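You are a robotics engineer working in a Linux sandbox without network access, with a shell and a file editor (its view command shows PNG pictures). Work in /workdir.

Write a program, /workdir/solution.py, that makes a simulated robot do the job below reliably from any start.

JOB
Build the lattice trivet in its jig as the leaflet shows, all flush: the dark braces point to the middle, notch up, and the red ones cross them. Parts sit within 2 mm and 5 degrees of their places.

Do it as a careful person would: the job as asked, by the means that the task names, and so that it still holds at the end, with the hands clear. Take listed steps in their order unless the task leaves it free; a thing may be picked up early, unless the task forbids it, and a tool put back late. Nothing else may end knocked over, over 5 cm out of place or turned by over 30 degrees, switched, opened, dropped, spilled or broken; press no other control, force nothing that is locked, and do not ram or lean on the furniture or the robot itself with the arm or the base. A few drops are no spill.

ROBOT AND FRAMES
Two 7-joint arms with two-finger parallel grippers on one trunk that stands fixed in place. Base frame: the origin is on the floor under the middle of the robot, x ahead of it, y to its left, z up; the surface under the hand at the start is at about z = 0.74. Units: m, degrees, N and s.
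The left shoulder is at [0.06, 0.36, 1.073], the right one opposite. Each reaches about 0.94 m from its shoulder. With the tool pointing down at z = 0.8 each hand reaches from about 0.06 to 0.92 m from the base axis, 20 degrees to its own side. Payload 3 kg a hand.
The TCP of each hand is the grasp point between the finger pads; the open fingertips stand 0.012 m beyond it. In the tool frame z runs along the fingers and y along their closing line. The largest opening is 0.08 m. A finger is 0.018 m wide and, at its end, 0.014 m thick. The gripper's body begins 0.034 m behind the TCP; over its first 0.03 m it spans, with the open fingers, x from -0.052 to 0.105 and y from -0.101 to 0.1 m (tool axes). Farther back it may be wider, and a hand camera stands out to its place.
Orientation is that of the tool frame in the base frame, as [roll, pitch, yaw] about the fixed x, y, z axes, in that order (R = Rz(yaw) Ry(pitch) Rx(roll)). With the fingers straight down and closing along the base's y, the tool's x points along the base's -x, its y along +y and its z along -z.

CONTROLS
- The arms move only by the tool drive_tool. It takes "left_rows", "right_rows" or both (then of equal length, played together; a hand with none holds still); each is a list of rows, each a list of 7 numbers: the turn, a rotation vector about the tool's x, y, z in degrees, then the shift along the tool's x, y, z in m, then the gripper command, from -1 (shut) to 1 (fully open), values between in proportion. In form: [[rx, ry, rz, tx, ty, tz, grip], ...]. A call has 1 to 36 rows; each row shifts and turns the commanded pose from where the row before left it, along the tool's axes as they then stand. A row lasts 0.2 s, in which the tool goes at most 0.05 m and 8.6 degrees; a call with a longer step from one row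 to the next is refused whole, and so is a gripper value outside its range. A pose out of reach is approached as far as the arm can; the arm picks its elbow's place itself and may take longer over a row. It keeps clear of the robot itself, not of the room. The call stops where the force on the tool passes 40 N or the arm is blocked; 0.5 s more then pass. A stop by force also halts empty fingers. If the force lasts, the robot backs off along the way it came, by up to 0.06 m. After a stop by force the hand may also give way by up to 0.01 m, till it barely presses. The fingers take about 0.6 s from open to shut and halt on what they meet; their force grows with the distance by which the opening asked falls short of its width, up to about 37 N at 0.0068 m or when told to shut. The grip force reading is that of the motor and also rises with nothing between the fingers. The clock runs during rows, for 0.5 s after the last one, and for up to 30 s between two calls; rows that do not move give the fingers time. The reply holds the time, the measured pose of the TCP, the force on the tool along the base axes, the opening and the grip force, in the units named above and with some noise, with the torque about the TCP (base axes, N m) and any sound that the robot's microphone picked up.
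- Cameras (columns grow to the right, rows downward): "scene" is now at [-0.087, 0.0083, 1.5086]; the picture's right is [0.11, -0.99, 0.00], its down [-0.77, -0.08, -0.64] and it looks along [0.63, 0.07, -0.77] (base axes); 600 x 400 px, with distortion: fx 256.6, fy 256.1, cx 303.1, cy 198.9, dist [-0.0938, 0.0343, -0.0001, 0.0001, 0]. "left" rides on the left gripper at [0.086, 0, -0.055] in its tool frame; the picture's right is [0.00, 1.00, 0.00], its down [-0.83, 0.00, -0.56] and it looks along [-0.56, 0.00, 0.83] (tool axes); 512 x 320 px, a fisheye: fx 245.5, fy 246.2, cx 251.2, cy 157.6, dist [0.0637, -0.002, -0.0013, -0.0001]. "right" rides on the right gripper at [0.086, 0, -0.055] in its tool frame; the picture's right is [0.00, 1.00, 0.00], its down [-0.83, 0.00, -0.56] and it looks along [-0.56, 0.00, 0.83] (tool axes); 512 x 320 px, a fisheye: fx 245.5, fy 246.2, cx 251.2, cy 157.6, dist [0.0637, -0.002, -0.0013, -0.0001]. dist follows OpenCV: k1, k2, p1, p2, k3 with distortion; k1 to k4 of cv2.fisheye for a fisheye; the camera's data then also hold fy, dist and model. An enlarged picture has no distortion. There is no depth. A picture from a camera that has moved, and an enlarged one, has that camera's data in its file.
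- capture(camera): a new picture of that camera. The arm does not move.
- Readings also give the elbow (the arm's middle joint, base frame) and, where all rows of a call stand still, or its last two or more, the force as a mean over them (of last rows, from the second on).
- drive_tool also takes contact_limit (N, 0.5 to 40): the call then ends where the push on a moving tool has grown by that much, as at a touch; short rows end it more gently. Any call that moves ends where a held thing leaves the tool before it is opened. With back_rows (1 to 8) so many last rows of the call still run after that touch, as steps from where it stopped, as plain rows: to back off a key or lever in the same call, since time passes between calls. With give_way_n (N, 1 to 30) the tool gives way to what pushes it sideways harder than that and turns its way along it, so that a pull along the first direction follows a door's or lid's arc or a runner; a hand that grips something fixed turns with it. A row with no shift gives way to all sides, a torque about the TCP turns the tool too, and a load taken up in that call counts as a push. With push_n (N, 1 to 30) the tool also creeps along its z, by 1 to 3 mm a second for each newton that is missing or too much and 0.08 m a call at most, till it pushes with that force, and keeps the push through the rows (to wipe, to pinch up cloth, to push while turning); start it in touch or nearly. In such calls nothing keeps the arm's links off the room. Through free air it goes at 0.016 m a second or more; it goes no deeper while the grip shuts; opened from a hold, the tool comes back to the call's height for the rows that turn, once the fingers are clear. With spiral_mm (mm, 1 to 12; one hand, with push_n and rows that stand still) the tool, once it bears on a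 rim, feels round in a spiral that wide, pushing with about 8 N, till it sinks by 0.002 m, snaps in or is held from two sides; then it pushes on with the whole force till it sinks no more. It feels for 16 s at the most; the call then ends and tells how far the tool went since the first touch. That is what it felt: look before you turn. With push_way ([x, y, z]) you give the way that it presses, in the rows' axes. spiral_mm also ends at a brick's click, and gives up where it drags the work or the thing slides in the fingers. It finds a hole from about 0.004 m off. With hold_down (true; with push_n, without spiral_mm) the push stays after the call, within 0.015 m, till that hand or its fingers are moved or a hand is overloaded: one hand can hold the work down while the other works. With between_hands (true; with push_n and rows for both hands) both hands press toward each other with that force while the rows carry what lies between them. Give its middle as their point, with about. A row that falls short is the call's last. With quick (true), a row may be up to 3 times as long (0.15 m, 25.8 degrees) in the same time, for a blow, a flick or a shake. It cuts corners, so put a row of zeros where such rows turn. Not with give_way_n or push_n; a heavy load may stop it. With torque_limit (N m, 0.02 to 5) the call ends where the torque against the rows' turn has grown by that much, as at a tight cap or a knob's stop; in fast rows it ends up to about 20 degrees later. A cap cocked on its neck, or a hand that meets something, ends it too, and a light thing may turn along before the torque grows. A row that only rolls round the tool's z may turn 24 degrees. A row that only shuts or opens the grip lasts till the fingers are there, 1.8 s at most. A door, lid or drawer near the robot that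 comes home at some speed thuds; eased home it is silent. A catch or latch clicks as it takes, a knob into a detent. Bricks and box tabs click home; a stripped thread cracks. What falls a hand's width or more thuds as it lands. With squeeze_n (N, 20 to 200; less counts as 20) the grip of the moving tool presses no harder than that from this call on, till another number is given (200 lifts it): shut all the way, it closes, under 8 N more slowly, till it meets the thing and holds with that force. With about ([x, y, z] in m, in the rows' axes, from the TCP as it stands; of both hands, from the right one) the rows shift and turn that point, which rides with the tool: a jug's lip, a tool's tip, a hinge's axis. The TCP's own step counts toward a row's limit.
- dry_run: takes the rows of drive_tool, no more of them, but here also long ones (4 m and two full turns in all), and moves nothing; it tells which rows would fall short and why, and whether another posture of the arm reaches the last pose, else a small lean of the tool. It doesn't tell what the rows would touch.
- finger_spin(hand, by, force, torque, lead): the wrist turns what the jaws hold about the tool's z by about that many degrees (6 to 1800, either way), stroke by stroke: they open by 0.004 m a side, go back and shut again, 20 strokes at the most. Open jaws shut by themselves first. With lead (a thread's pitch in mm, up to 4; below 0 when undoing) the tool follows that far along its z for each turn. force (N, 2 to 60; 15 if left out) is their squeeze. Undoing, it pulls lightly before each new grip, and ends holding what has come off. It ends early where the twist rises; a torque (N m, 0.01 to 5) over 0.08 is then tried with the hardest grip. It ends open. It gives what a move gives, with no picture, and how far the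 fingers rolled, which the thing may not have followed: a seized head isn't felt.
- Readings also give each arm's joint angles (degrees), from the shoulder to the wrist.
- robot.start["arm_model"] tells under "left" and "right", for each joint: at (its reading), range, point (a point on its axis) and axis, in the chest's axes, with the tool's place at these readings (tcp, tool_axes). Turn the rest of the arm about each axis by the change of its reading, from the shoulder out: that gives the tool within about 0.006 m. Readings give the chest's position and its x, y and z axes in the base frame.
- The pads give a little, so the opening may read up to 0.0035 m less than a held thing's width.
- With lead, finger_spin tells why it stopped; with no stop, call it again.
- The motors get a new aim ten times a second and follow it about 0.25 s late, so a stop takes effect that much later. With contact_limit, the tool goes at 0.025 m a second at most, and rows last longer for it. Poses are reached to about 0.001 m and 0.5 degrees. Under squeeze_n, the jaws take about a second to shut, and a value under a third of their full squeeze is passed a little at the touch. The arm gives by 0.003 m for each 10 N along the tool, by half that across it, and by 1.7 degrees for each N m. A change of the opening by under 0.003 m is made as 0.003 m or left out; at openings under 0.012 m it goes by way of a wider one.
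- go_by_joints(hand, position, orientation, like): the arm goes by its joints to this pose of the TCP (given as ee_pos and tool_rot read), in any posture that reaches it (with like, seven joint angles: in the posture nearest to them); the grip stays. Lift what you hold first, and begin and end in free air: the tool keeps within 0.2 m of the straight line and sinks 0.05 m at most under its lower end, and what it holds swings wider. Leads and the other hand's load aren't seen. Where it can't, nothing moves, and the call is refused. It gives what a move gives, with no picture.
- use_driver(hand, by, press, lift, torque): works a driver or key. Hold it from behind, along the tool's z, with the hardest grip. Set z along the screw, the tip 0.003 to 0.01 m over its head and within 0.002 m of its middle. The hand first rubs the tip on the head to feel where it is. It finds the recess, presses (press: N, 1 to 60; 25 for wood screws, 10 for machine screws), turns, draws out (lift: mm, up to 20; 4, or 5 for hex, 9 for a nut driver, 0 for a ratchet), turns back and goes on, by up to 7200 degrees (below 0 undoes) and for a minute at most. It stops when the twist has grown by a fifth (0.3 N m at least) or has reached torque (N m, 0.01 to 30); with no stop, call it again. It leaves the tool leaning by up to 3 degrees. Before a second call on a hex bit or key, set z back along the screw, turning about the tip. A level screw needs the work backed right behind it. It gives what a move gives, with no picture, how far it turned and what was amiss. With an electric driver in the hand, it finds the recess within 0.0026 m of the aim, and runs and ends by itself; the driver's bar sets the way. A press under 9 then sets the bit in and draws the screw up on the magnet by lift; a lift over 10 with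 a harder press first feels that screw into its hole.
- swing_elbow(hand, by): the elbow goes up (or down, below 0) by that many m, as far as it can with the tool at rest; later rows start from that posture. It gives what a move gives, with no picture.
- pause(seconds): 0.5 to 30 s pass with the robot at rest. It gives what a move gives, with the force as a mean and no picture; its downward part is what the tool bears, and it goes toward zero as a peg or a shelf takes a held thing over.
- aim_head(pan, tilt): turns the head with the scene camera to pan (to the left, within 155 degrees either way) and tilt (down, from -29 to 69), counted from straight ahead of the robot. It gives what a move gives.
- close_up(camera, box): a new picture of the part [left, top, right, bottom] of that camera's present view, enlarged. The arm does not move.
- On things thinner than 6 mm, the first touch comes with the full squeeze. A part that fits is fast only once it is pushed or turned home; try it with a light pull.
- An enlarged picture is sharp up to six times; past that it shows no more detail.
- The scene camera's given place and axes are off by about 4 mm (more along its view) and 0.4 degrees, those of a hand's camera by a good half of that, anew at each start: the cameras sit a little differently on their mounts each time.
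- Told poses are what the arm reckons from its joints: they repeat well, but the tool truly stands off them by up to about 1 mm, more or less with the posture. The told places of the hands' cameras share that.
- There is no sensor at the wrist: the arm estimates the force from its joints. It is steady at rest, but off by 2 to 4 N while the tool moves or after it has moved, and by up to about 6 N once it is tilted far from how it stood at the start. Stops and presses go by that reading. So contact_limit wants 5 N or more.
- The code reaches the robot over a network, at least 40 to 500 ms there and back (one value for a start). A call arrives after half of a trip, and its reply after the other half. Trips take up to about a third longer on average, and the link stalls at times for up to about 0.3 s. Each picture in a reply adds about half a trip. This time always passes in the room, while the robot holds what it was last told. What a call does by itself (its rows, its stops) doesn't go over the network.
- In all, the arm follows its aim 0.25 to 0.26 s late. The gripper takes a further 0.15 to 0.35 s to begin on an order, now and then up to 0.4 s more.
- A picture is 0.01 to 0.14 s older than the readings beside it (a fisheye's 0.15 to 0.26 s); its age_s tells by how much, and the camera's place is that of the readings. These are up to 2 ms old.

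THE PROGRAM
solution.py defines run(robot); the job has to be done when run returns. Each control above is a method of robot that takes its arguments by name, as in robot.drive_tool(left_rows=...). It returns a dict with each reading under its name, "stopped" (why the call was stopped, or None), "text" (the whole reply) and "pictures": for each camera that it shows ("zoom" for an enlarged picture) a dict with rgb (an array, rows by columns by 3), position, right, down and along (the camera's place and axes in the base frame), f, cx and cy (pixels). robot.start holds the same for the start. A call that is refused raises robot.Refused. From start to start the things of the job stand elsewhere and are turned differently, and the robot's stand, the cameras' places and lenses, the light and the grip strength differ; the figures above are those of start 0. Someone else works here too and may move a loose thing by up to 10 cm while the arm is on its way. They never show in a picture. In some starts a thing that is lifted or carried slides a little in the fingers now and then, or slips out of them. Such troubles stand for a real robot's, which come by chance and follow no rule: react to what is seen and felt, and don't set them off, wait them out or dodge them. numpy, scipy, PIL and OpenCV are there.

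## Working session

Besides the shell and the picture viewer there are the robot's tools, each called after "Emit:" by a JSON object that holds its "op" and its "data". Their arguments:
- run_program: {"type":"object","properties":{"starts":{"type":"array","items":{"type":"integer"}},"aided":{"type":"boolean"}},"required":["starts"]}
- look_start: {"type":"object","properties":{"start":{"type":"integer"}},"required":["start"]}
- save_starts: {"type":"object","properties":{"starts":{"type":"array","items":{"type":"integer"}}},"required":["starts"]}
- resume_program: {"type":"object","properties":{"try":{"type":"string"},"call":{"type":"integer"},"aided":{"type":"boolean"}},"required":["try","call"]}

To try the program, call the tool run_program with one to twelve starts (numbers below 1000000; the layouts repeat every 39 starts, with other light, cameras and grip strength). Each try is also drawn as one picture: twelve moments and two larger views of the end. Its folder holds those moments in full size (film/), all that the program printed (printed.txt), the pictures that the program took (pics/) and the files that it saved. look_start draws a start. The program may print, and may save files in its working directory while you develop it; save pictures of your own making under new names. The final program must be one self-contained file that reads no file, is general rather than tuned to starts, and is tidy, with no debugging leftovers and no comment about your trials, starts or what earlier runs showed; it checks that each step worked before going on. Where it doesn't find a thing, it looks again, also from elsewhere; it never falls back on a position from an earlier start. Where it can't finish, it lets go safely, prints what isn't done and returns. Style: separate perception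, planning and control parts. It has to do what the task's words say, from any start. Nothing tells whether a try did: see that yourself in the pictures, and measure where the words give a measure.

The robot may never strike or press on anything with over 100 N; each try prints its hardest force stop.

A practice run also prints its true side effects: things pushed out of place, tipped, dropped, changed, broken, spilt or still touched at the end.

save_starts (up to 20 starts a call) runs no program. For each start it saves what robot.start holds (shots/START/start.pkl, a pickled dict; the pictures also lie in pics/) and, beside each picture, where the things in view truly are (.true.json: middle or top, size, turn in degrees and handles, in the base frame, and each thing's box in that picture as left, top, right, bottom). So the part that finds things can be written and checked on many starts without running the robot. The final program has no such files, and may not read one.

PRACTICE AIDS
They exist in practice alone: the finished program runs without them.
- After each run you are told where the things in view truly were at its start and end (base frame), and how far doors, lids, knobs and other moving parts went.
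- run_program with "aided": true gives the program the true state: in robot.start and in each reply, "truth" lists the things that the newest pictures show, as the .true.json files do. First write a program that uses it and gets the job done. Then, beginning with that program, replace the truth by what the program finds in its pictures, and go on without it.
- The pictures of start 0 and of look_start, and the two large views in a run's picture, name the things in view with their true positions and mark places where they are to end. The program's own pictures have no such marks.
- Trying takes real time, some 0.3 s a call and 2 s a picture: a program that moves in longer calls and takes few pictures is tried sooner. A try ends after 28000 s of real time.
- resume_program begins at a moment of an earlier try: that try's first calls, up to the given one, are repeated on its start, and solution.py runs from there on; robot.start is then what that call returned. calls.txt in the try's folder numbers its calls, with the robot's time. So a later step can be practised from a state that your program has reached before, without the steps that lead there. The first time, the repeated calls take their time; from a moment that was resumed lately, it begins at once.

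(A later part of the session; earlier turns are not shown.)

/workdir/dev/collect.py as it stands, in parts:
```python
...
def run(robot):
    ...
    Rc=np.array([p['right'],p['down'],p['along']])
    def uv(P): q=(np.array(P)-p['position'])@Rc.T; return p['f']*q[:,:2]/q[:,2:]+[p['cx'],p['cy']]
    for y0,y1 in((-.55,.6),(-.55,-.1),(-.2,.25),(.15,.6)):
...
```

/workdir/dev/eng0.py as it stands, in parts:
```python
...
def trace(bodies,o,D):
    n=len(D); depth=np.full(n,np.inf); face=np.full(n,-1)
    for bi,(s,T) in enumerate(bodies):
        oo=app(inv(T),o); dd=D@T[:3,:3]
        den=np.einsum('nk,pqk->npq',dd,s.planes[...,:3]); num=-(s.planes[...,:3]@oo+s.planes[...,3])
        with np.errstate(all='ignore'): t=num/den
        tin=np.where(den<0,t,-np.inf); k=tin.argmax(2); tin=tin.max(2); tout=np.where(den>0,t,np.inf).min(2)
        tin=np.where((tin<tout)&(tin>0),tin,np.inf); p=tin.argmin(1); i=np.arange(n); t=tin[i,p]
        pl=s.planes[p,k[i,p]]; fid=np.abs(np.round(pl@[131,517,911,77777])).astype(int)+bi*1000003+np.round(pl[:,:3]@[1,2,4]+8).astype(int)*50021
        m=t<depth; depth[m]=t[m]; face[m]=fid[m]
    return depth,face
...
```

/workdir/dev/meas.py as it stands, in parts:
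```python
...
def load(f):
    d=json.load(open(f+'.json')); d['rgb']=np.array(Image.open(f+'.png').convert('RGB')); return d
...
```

View /tmp/a.png

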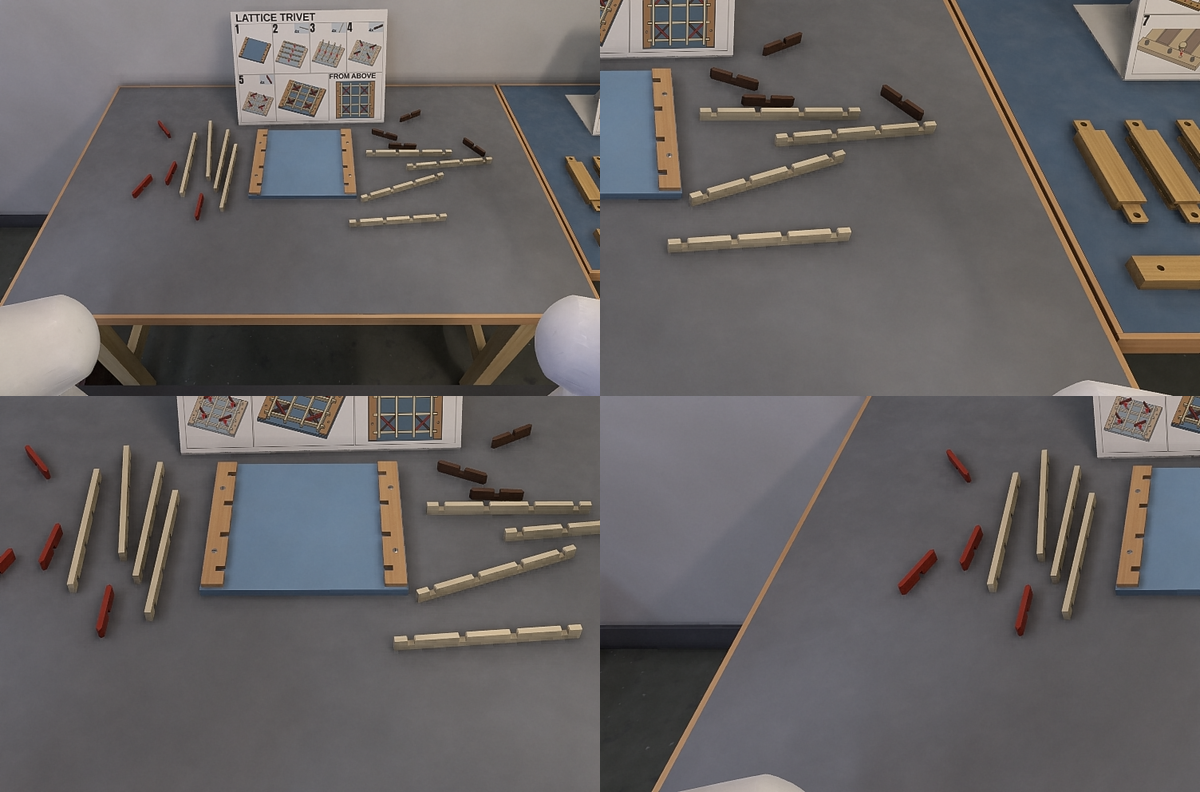

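View /tmp/b.png

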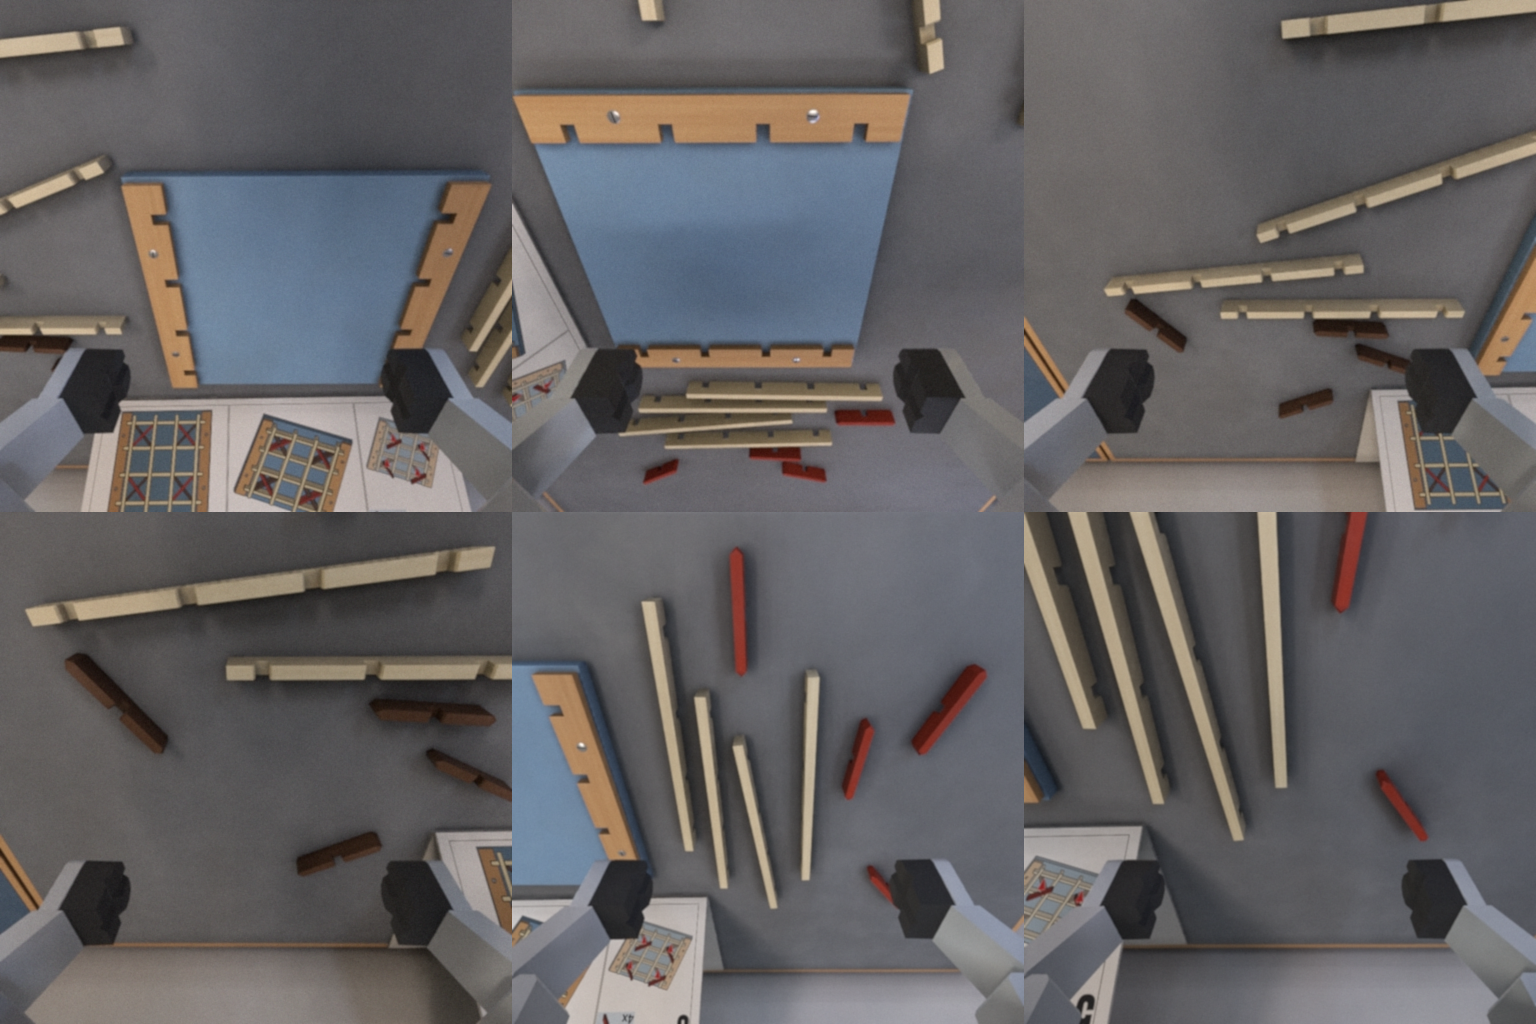

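```bash
mkdir -p /workdir/src && cd /workdir && cat > src/a_geometry.py <<'E'
"""Builds the lattice trivet in its jig.

Perception fits models of the jig and the parts to edges in the pictures. Planning picks a hand
and a grip that reach both a part and its place. Control carries the part there, lines it up in
the hand camera, seats it and checks it. Lengths are in m and angles in degrees; poses are 4 x 4.
"""
import itertools
from collections import namedtuple

import cv2
import numpy as np
from numpy.linalg import inv, norm
from scipy import ndimage
from scipy.spatial import ConvexHull
from scipy.spatial.transform import Rotation

# ------------------------------------------------------------------------------------------------
# Geometry and models
# ------------------------------------------------------------------------------------------------

MM = 1e-3


def shift(x=0.0, y=0.0, z=0.0):
    pose = np.eye(4)
    pose[:3, 3] = x, y, z
    return pose


def turn(roll=0.0, pitch=0.0, yaw=0.0):
    pose = np.eye(4)
    pose[:3, :3] = Rotation.from_euler("xyz", [roll, pitch, yaw], degrees=True).as_matrix()
    return pose


def twist(steps):
    """Poses from rows of a shift in mm and a rotation vector in degrees."""
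    steps = np.asarray(steps, float)
    poses = np.tile(np.eye(4), steps.shape[:-1] + (1, 1))
    poses[..., :3, 3] = steps[..., :3] * MM
    poses[..., :3, :3] = Rotation.from_rotvec(steps[..., 3:], degrees=True).as_matrix()
    return poses


def untwist(pose):
    return np.r_[pose[:3, 3] / MM, Rotation.from_matrix(pose[:3, :3]).as_rotvec(degrees=True)]


def apply(pose, points):
    """Points moved by a pose, or by each of a stack of poses."""
    points = np.asarray(points, float)
    moved = points @ np.swapaxes(pose[..., :3, :3], -1, -2)
    return moved + (pose[:3, 3] if pose.ndim == 2 else pose[:, None, :3, 3])


def heading(pose):
    return np.degrees(np.arctan2(pose[1, 0], pose[0, 0]))


def grid(*axes):
    return np.array(list(itertools.product(*[np.atleast_1d(axis) for axis in axes])), float)


def span(half, step):
    return np.arange(-round(half / step), round(half / step) + 1) * step


class Solid:
    """A shape made of convex pieces, each a material and its corners in mm."""

    def __init__(self, pieces):
        self.materials = [material for material, _ in pieces]
        hulls = [ConvexHull(np.array(corners) * MM) for _, corners in pieces]
        planes = [np.unique(hull.equations.round(7), axis=0) for hull in hulls]
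        most = max(map(len, planes))
        self.planes = np.array([np.resize(piece, (most, 4)) for piece in planes])
        self.edges = np.array([
            hull.points[np.delete(hull.simplices[face], corner)]
            for hull in hulls for (face, corner), other in np.ndenumerate(hull.neighbors)
            if face < other and hull.equations[face, :3] @ hull.equations[other, :3] < 0.999])
        self.low, self.high = self.edges.min((0, 1)), self.edges.max((0, 1))

    def distance(self, points):
        """How far the points lie outside the shape; never more than the true distance."""
        sides = np.einsum("...k,pqk->...pq", points, self.planes[..., :3]) + self.planes[..., 3]
        return sides.max(-1).min(-1)


class Frame:
    """A pose that may ride on another frame and may carry a solid."""

    def __init__(self, local, parent=None, solid=None):
        self.local, self.parent, self.solid = local, parent, solid

    @property
    def pose(self):
        return self.local if self.parent is None else self.parent.pose @ self.local

    def rides_on(self, other):
        return self is other or (self.parent is not None and self.parent.rides_on(other))


# Sizes in mm. A part has its origin in its middle, x along its length and z toward its notches.
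HEIGHT, PITCH, NOTCH_DEPTH, RAIL_HEIGHT, BASE_HEIGHT = 17.0, 62.0, 8.6, 7.0, 12.0
LINES = np.array([-1.5, -0.5, 0.5, 1.5]) * PITCH
FINGERTIP = 12.5


def notch_wall(x, side, half_width):
    """Corners of a notch's chamfered wall at x, with the wood on the given side of it."""
    top, sides = HEIGHT / 2, (-half_width, half_width)
    return np.vstack([grid(x, sides, (top - NOTCH_DEPTH, top - 1.6)), grid(x + side, sides, top)])


def bar_solid():
    top, bed, sides = HEIGHT / 2, HEIGHT / 2 - NOTCH_DEPTH, (-4, 4)
    starts = [grid(-113, sides, (bed, top))] + [notch_wall(x + 4.2, 1, 4) for x in LINES]
    ends = [notch_wall(x - 4.2, -1, 4) for x in LINES] + [grid(113, sides, (bed, top))]
    teeth = [np.vstack(tooth) for tooth in zip(starts, ends)]
    return Solid([("pale", piece) for piece in [grid((-113, 113), sides, (-top, bed))] + teeth])


def brace_solid(material):
    top, bed, sides = HEIGHT / 2, HEIGHT / 2 - NOTCH_DEPTH, (-3.5, 3.5)
    half = np.vstack([notch_wall(3.7, 1, 3.5), grid(3.7, sides, -top), grid(34.2, sides, (-top, top)),
                      grid(36.4, 0, (-top, top)), grid(37.7, 0, (1.4 - top, top - 1.4))])
    pieces = [half, half * [-1, 1, 1], grid((-3.7, 3.7), sides, (-top, bed))]
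    return Solid([(material, piece) for piece in pieces])


def jig_solid():
    """The jig has its origin in the middle of its floor and its rails along x."""
    pieces = [("blue", grid((-124, 124), (-132, 132), (-BASE_HEIGHT, 0)))]
    teeth = zip(np.r_[-120, LINES + 4.6], np.r_[LINES - 4.6, 120])
    rail = [grid(tooth, (102, 113.6), (0, RAIL_HEIGHT)) for tooth in teeth]
    rail.append(grid((-120, 120), (113.6, 130), (0, RAIL_HEIGHT)))
    return Solid(pieces + [("rail", piece * [1, side, 1]) for piece in rail for side in (1, -1)])


def fingers_solid(opening):
    """The room that the two fingers take up, in the tool frame."""
    y = opening / MM / 2
    pad = grid((-10.5, 10.5), (y, y + 16), (-11, FINGERTIP + 1))
    stem = np.vstack([grid((-11, 11), (y, y + 17), -9), grid((-13, 13), (y, y + 28), -40)])
    return Solid([(None, piece * [1, side, 1]) for piece in (pad, stem) for side in (1, -1)])


Kind = namedtuple("Kind", "name colour solid length width")
BAR = Kind("bar", "pale", bar_solid(), 226 * MM, 8 * MM)
DARK = Kind("dark brace", "dark", brace_solid("dark"), 75.4 * MM, 7 * MM)
RED = Kind("red brace", "red", brace_solid("red"), 75.4 * MM, 7 * MM)
JIG = jig_solid()
# The leaflet leans back on its stand; its origin is the middle of its lower edge.
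LEAFLET = Solid([("paper", np.vstack([grid((0, 260), (-210, 210), 0), grid(153, (-210, 210), 255)]))])
NOTCH_UP, NOTCH_DOWN = 0, 180
E
cat > src/b_vision.py <<'E'


# ------------------------------------------------------------------------------------------------
# Perception: fitting models to the edges in pictures
# ------------------------------------------------------------------------------------------------

# Colours are compared as tones: log brightness and two weighted log colour ratios.
TONE = np.array([[1 / 3, 1 / 3, 1 / 3], [2.0, -2.0, 0.0], [1.0, 1.0, -2.0]]).T
BLACK_LEVEL = 8.0
COLOURS = {"table": (85, 85, 87), "pale": (165, 150, 115), "rail": (165, 120, 80), "blue": (80, 105, 130),
           "dark": (72, 46, 34), "red": (130, 42, 42), "paper": (150, 148, 150), None: (np.nan,) * 3}
TONES = {name: np.log(np.add(rgb, BLACK_LEVEL) / np.add(COLOURS["table"], BLACK_LEVEL)) @ TONE
         for name, rgb in COLOURS.items()}
SIDE_SHADE = -0.6


def lookup(image, pixels, outside=0.0):
    flat = pixels.reshape(-1, 2).astype(np.float32)
    table = np.resize(flat, (len(flat) // 1024 + 1, 1024, 2))
    values = cv2.remap(image, table, None, cv2.INTER_LINEAR, borderValue=(outside,) * 4)
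    return values.reshape(-1, *image.shape[2:])[:len(flat)].reshape(pixels.shape[:-1] + image.shape[2:])


def camera_pose(picture):
    pose = shift(*picture["position"])
    axes = np.array([picture["right"], picture["down"], picture["along"]]).T
    pose[:3, :3] = Rotation.from_matrix(axes).as_matrix()
    return pose


class View:
    """An enlarged picture, the frame of its camera and what is known to block its sight."""

    def __init__(self, picture, camera, blockers=()):
        self.rgb = picture["rgb"].astype(np.float32) + BLACK_LEVEL
        self.focal, self.centre = picture["f"], np.array([picture["cx"], picture["cy"]])
        self.camera, self.blockers = camera, list(blockers)

    def project(self, points):
        local = apply(inv(self.camera.pose), points)
        return self.focal * local[..., :2] / np.maximum(local[..., 2:], 1e-3) + self.centre

    def shows(self, pixels, margin=0):
        size = np.array(self.rgb.shape[1::-1])
        return ((pixels >= margin) & (pixels <= size - 1 - margin)).all(-1)

    def tones(self, blur):
        return (np.log(cv2.GaussianBlur(self.rgb, (0, 0), blur)) @ TONE).astype(np.float32)

    def render(self, pixels, bodies):
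        """The depth and the tone that the bodies, on a grey table, would have at these pixels."""
        depth, tone = np.full(len(pixels), np.inf), np.zeros((len(pixels), 3))
        rays = np.c_[(pixels - self.centre) / self.focal, np.ones(len(pixels))]
        for body in bodies + self.blockers:
            solid, seen_from = body.solid, inv(body.pose) @ self.camera.pose
            origin, ways = seen_from[:3, 3], rays @ seen_from[:3, :3].T + 1e-12
            walls = (np.array([solid.low, solid.high])[:, None] - origin) / ways
            near = np.flatnonzero(walls.min(0).max(1) <= walls.max(0).min(1))
            slope = np.einsum("nk,pqk->npq", ways[near], solid.planes[..., :3])
            reach = -(solid.planes[..., :3] @ origin + solid.planes[..., 3]) / slope
            entries = np.where(slope < 0, reach, -np.inf)
            entry, leave = entries.max(2), np.where(slope > 0, reach, np.inf).min(2)
            entry[(entry > leave) | (entry < 0)] = np.inf
            hit = np.flatnonzero(entry.min(1) < depth[near])
            piece = entry[hit].argmin(1)
            upward = solid.planes[piece, entries[hit, piece].argmax(1), :3] @ body.pose[2, :3]
            depth[near[hit]] = entry[hit, piece]
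            tone[near[hit]] = np.array([TONES[material] for material in solid.materials])[piece]
            tone[near[hit], 0] += SIDE_SHADE * (1 - np.maximum(upward, 0))
        return depth, tone


class Outline:
    """Points on those edges of a body that a view should show, with the change of tone across."""

    def __init__(self, view, body, bodies, spacing=5):
        self.view, self.body = view, body
        edges = body.solid.edges
        ahead = apply(inv(view.camera.pose) @ body.pose, edges)[..., 2]
        size = norm(edges[:, 1] - edges[:, 0], axis=1) * view.focal / np.maximum(ahead.mean(1), 0.05)
        counts = np.ceil(size / spacing).astype(int)
        edge = np.repeat(np.arange(len(edges)), counts)
        share = np.concatenate([(np.arange(count) + 0.5) / count for count in counts])
        along = edges[edge, 1] - edges[edge, 0]
        points = edges[edge, 0] + share[:, None] * along
        pixels = view.project(apply(body.pose, points))
        tangent = view.project(apply(body.pose, points + along * 1e-3)) - pixels
        across = tangent[:, ::-1] * [1, -1] / (norm(tangent, axis=1, keepdims=True) + 1e-12)
        inside = np.flatnonzero(view.shows(pixels, 6) & (norm(tangent, axis=1) > 3e-3))
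        probes = pixels[inside] + np.multiply.outer([-2.5, -0.5, 0.5, 2.5], across[inside])
        depth, tone = view.render(probes.reshape(-1, 2), bodies)
        depth, tone = depth.reshape(4, -1), tone.reshape(4, -1, 3)
        own_depth = apply(inv(view.camera.pose) @ body.pose, points[inside])[:, 2]
        change = tone[2] - tone[1]
        clear = ((depth[1:3].min(0) > own_depth * (1 - 3 / view.focal)) & (norm(change, axis=1) > 0.3)
                 & (norm(tone[0] - tone[1], axis=1) < 0.2) & (norm(tone[3] - tone[2], axis=1) < 0.2))
        keep = inside[clear]
        self.points, self.across = points[keep], across[keep]
        self.change = change[clear] / norm(change[clear], axis=1, keepdims=True)
        # Points on one edge share their errors, so a long edge counts less than its length.
        self.weight = 1 / np.sqrt(1 + np.bincount(edge[keep], minlength=len(edges))[edge[keep]] / 3)

    def pixels(self):
        return self.view.project(apply(self.body.pose, self.points))

    def measure(self, reach):
        """For each point, how many pixels away the matching edge lies, and how clear that is (0 to 1)."""
        offsets = span(reach + 3.5, 0.5)
        line = self.pixels()[:, None] + offsets[:, None] * self.across[:, None]
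        along = (self.across[:, ::-1] * [1, -1])[:, None]
        profile = sum(lookup(self.view.rgb, line + k * along, 90.0) for k in (-1.5, 0, 1.5))
        slope = ndimage.gaussian_filter1d(profile, 2.0, axis=1, order=1) * 2
        slope /= ndimage.uniform_filter1d(profile, 41, axis=1, mode="nearest")
        match = np.einsum("nok,nk->no", slope @ TONE, self.change)
        before, middle, after = match[:, 5:-7], match[:, 6:-6], match[:, 7:-5]
        clarity = np.clip((middle - 0.015) / 0.05, 0, 1) * (middle >= before) * (middle > after)
        nearness = np.exp(-0.5 * (offsets[6:-6] / reach) ** 2)
        best = np.arange(len(match)), (clarity * np.sqrt(np.abs(middle)) * nearness).argmax(1)
        bend = np.minimum(before[best] - 2 * middle[best] + after[best], -1e-9)
        fraction = np.clip(0.5 * (before[best] - after[best]) / bend, -1, 1)
        return offsets[6:-6][best[1]] + 0.5 * fraction, clarity[best]

    def support(self):
        """The share of the outline that the picture bears out."""
        if len(self.points) < 6:
            return 0.0
        offset, clarity = self.measure(2.0)
        return np.average(np.minimum(2 * clarity, 1) * np.exp(-(offset / 1.3) ** 2), weights=self.weight)

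    def slopes(self, frame):
        """How many pixels each point moves across its edge for each mm and degree of a frame."""
        view = self.view
        sign = int(self.body.rides_on(frame)) - int(view.camera.rides_on(frame))
        to_camera = inv(view.camera.pose) @ frame.pose
        local = apply(inv(frame.pose) @ self.body.pose, self.points)
        seen = apply(to_camera, local)
        way = np.c_[self.across, -(self.across * seen[:, :2]).sum(1) / seen[:, 2]] * view.focal / seen[:, 2:]
        way = way @ to_camera[:3, :3]
        return sign * np.c_[way * MM, np.radians(np.cross(local, way))]


def search(view, body, bodies, steps, blur=1.5):
    """Moves a body by that one of the steps (twists in its own frame) which suits the picture best."""
    outline = Outline(view, body, bodies, spacing=8)
    if len(outline.points) < 6:
        return
    tones = view.tones(blur)
    poses = body.pose @ twist(steps)
    pixels = view.project(apply(poses, outline.points))
    rise = lookup(tones, pixels + blur * outline.across) - lookup(tones, pixels - blur * outline.across)
    match = np.einsum("snk,nk->sn", rise, outline.change) * view.shows(pixels, 2 * blur)
    body.local = body.local @ twist(steps[(np.tanh(match / 0.3) @ outline.weight).argmax()])


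def fit(views, targets, bodies, doubts, reaches=(5, 3, 2)):
    """Adjusts frames until the edges of the targets lie on those in the views.

    doubts gives, for each frame that may move, how far it may be off: three lengths in mm and three
    angles. Returns the support that each target has in the end.
    """
    starts = {frame: frame.local for frame in doubts}
    scale = np.concatenate([np.asarray(doubt, float) for doubt in doubts.values()])
    state = np.zeros(len(scale))
    for reach in reaches:
        outlines = [Outline(view, target, bodies) for view in views for target in targets]
        seen = [outline for outline in outlines if len(outline.points)]
        if not seen:
            break
        offset, clarity = np.hstack([outline.measure(reach) for outline in seen])
        slopes = np.vstack([np.hstack([outline.slopes(frame) for frame in doubts]) for outline in seen]) * scale
        weight = clarity * np.concatenate([outline.weight for outline in seen]) / 0.5 ** 2
        step = np.zeros(len(scale))
        for width in np.geomspace(reach, reach / 4, 8):
            weighted = slopes.T * weight / (1 + ((offset - slopes @ step) / width) ** 2) ** 2
            step = np.linalg.solve(weighted @ slopes + np.eye(len(scale)), weighted @ offset - state)
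        state += step
        for frame, change in zip(doubts, (state * scale).reshape(-1, 6)):
            frame.local = starts[frame] @ twist(change)
    return [max(outline.support() for outline in outlines if outline.body is target) for target in targets]
E
cat > dev/lib.py <<'E'
import glob,pickle,types,sys,time,json
import numpy as np,cv2
from PIL import Image
def source(): return ''.join(open(f).read() for f in sorted(glob.glob('/workdir/src/[a-y]_*.py')))
open('/tmp/S.py','w').write(source()); sys.path.insert(0,'/tmp')
import S
from S import *
np.set_printoptions(precision=3,suppress=True,linewidth=200)
def overlay(view,targets,bodies,scale=2,gain=1.3):
    im=np.clip((view.rgb-S.BLACK_LEVEL)*gain,0,255).astype(np.uint8); im=cv2.resize(im,None,fx=scale,fy=scale,interpolation=cv2.INTER_CUBIC)
    for t in targets:
        o=Outline(view,t,bodies)
        if not len(o.points): continue
        off,cl=o.measure(2.0)
        for p,a,c in zip(o.pixels(),off,cl):
            col=(0,255,0) if abs(a)<.7 and c>.3 else (255,255,0) if abs(a)<1.5 and c>.3 else (255,0,255)
            q=((p+.5)*scale-.5)*16; cv2.circle(im,(int(q[0]),int(q[1])),14,col,-1,cv2.LINE_AA,4)
    return im
def montage(ims,cols,out):
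    h=max(i.shape[0] for i in ims);w=max(i.shape[1] for i in ims); W=np.zeros((h*((len(ims)+cols-1)//cols),w*cols,3),np.uint8)
    for k,i in enumerate(ims):
        if i.ndim==2: i=np.dstack([i]*3)
        W[(k//cols)*h:(k//cols)*h+i.shape[0],(k%cols)*w:(k%cols)*w+i.shape[1]]=i
    Image.fromarray(W).save(out)
STARTS=[1,2,3,5,6,7,8,11,12,13,18,19]
def collected(s): return pickle.load(open(f'/workdir/runs/006_start{s}/log.pkl','rb'))['log']
E
cat > /tmp/t1.py <<'E'
import sys; sys.path.insert(0,'/workdir/dev')
from lib import *
ims=[]
for s in STARTS:
    L=collected(s); v=View(L[1]['pic'],Frame(camera_pose(L[1]['pic'])))
    t=v.tones(0.8)
    xs=np.arange(.3,1.25,.003); ys=np.arange(-.65,.75,.003)
    P=np.stack([*np.meshgrid(xs[::-1],ys[::-1],indexing='ij'),np.full((len(xs),len(ys)),.74)],-1)
    im=lookup(v.rgb,v.project(P)); ims.append(np.clip(im*1.2,0,255).astype(np.uint8))
montage(ims,3,'/tmp/a.png')
E
python3 /tmp/t1.py
```

```text
(no output)
```

View /tmp/a.png

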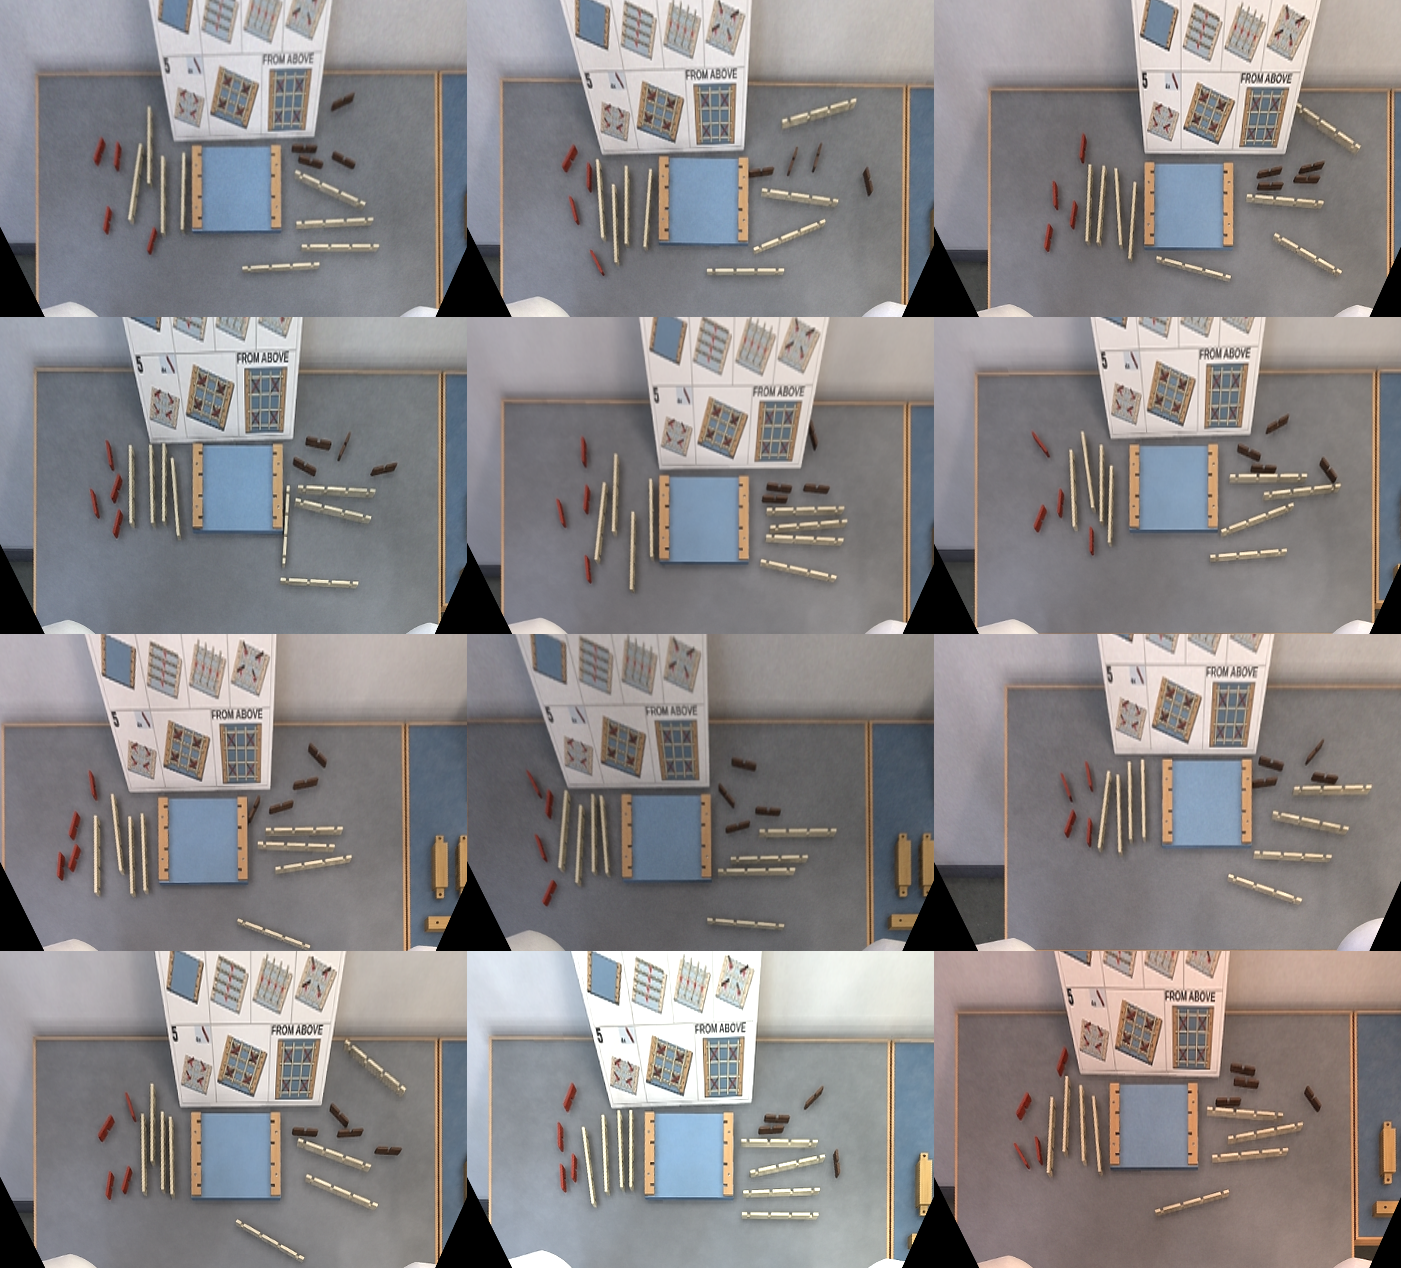

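```bash
cd /workdir && cat > src/c_finding.py <<'E'


# ------------------------------------------------------------------------------------------------
# Perception: finding things on the table
# ------------------------------------------------------------------------------------------------

class Plan:
    """A picture redrawn from above, as if all that it shows lay at one height."""

    def __init__(self, view, origin, half_size, cell):
        self.origin, self.cell = origin, cell
        self.points = grid(span(half_size[0], cell), span(half_size[1], cell), 0)
        self.shape = len(span(half_size[0], cell)), len(span(half_size[1], cell))
        self.pixels = view.project(apply(origin, self.points))
        self.known = view.shows(self.pixels).reshape(self.shape)
        tones = lookup(view.tones(0.7), self.pixels).reshape(*self.shape, 3)
        self.tones = tones - self._table_tone(tones)

    def _table_tone(self, tones):
        """The tone of the bare table at each cell; light and lens tint it unevenly."""
        grey = self.known & (norm(tones[..., 1:], axis=2) < 0.6)
        table = np.median(tones[grey], axis=0) if grey.any() else np.zeros(3)
        for tolerance in (0.3, 0.2):
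            bare = (self.known & (norm(tones - table, axis=2) < tolerance)).astype(np.float32)[..., None]
            sums = cv2.blur(np.dstack([tones * bare, bare]), (round(0.15 / self.cell),) * 2)
            table = (sums[..., :3] + 0.02 * table) / (sums[..., 3:] + 0.02)
        return table

    def likeness(self, material):
        """From 0 to 1, how much each cell has the colour of a material."""
        light, hue = self.tones[..., 0], self.tones[..., 1:]
        if material == "table":
            alike = np.exp(-(norm(self.tones, axis=2) / 0.3) ** 4)
        elif material == "paper":
            alike = np.clip(light / 0.3, 0, 1) * np.exp(-(norm(hue, axis=2) / 0.35) ** 2)
        else:
            own = TONES[material]
            amount = hue @ own[1:] / (own[1:] @ own[1:])
            stray = norm(hue - amount[..., None] * own[1:], axis=2)
            alike = np.clip(2 * amount - 0.3, 0, 1) * np.exp(-(stray / (0.15 + 0.3 * norm(hue, axis=2))) ** 2)
            alike *= np.clip(2.5 - 3 * np.abs(light - own[0] - SIDE_SHADE / 3), 0, 1)
        return (alike * self.known).astype(np.float32)

    def match(self, patches, yaws):
        """The best score and yaw at each cell for a pattern of (map, weight, middle, size) patches."""
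        reach = max(norm(np.abs(middle) + np.divide(size, 2)) for _, _, middle, size in patches)
        offsets = grid(span(reach, self.cell), span(reach, self.cell), 0)
        side = len(span(reach, self.cell))
        best, best_yaw = np.full(self.shape, -np.inf), np.zeros(self.shape)
        for yaw in yaws:
            local, kernels = apply(turn(yaw=-yaw), offsets)[:, :2], {}
            for layer, weight, middle, size in patches:
                inside = np.clip((np.divide(size, 2) - np.abs(local - middle)) / self.cell + 0.5, 0, 1).prod(1)
                kernel = kernels.setdefault(id(layer), [layer, 0])
                kernel[1] = kernel[1] + weight * inside.reshape(side, side) / inside.sum()
            score = sum(cv2.filter2D(layer, -1, kernel, borderType=cv2.BORDER_CONSTANT)
                        for layer, kernel in kernels.values())
            best_yaw[score > best] = yaw
            best = np.maximum(best, score)
        return best.ravel(), best_yaw.ravel()

    def pose_at(self, index, yaw):
        return self.origin @ shift(*self.points[index]) @ turn(yaw=yaw)


def level(across, yaw, height=0.0, tilt=0.0):
    """The doubt about a thing that stands on a level surface."""
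    return across, across, height, tilt, tilt, yaw


def find_jig(view, table_height):
    plan = Plan(view, shift(0.65, 0, table_height + BASE_HEIGHT * MM), (0.35, 0.5), 4 * MM)
    blue, rail = plan.likeness("blue"), plan.likeness("rail")
    patches = [(blue, 0.5, (0, 0), (0.24, 0.2))] + [(rail, 0.25, (0, y), (0.24, 0.024)) for y in (-0.116, 0.116)]
    score, yaw = plan.match(patches, span(90, 3))
    jig = Frame(plan.pose_at(score.argmax(), yaw[score.argmax()]), solid=JIG)
    search(view, jig, [jig], grid(span(8, 2), span(8, 2), 0, 0, 0, span(3, 1)))
    support, = fit([view], [jig], [jig], {jig: level(5, 2)})
    return jig if score.max() > 0.5 and support > 0.4 else None


def find_leaflet(view, table, jig):
    """The leaflet, found by its lower edge behind the jig."""
    plan = Plan(view, table @ shift(0.17), (0.13, 0.45), 3 * MM)
    paper = plan.likeness("paper")
    patches = [(paper, 1, (0.012, 0), (0.024, 0.42)), (paper, -1, (-0.008, 0), (0.016, 0.42))]
    patches += [(paper, -0.25, (0.012, y), (0.024, 0.02)) for y in (-0.225, 0.225)]
    score, yaw = plan.match(patches, span(20, 2))
    leaflet = Frame(plan.pose_at(score.argmax(), yaw[score.argmax()]), solid=LEAFLET)
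    search(view, leaflet, [jig, leaflet], grid(span(8, 2), span(16, 2), 0, 0, 0, span(2, 1)))
    fit([view], [leaflet], [jig, leaflet], {leaflet: level(4, 1)})
    return leaflet if score.max() > 0.4 else None


def find_wall(view, table):
    """The wall, taken to begin at the wooden band on the table's far edge."""
    plan = Plan(view, table @ shift(0.4), (0.2, 0.5), 3 * MM)
    warmth = plan.tones[..., 1:] @ TONES["rail"][1:]
    ridge = np.median(warmth - ndimage.uniform_filter1d(warmth, 11, axis=0), axis=1)
    return Frame(plan.origin @ shift(span(0.2, plan.cell)[ridge.argmax()]), solid=WALL)
E
python3 - <<'E'
import re
p='/workdir/src/a_geometry.py'; s=open(p).read()
s=s.replace("NOTCH_UP, NOTCH_DOWN = 0, 180","WALL = Solid([(None, grid((0, 100), (-1000, 1000), (0, 1000)))])\nNOTCH_UP, NOTCH_DOWN = 0, 180")
open(p,'w').write(s)
E
cat > /tmp/t2.py <<'E'
import sys; sys.path.insert(0,'/workdir/dev')
from lib import *
ims=[]
for s in STARTS:
    L=collected(s); v=View(L[1]['pic'],Frame(camera_pose(L[1]['pic'])))
    t=time.time(); jig=find_jig(v,.74); t1=time.time()-t
    table=jig.pose@shift(z=-.012)
    lf=find_leaflet(v,table,jig); w=find_wall(v,table)
    print(s,untwist(jig.pose),round(Outline(v,jig,[jig]).support(),2),untwist(inv(table)@lf.pose)[[0,1,5]],untwist(inv(table)@w.pose)[0],round(t1,2),round(time.time()-t,2))
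    ims.append(overlay(v,[jig,lf],[jig,lf],gain=1)[0:460,380:900])
montage(ims,4,'/tmp/a.png')
E
python3 /tmp/t2.py
```

```text
1 [671.806  39.592 752.      0.      0.      0.135] 0.95 [158. -24.   2.] 358.0 0.41 0.59
2 [635.363  39.085 752.      0.      0.     -0.301] 0.92 [155.  93.   2.] 367.0000000000002 0.44 0.64
3 [621.756 -14.519 752.      0.      0.     -0.258] 0.9 [164. -78.  -0.] 357.9999999999999 0.39 0.6
5 [722.994  35.42  752.      0.      0.     -0.264] 0.9 [152.  48.   2.] 364.0000000000001 0.42 0.63
6 [630.598  37.705 752.      0.      0.     -0.111] 0.91 [161. -78.   0.] 364.0 0.42 0.64
7 [724.726  30.188 752.      0.      0.      0.254] 0.87 [164. -24.   2.] 357.99999999999966 0.4 0.61
8 [619.296 137.608 752.      0.      0.      0.432] 0.96 [158.  12.   0.] 358.0000000000002 0.42 0.61
11 [626.934 147.616 752.      0.      0.      0.389] 0.96 [152.997  84.76   -1.268] 361.0 0.4 0.61
12 [729.566 -68.525 752.      0.      0.      0.017] 0.95 [158.  63.   0.] 361.0000000000001 0.36 0.55
13 [624.577  41.16  752.      0.      0.      0.098] 0.96 [158. -45.  -0.] 361.0000000000001 0.42 0.61
18 [625.515  82.234 752.      0.      0.     -0.17 ] 0.95 [161.  24.   2.] 361.0 0.42 0.61
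19 [714.497  89.68  752.      0.      0.      0.124] 0.82 [161.  15.  -2.] 348.99999999999994 0.41 0.59
```

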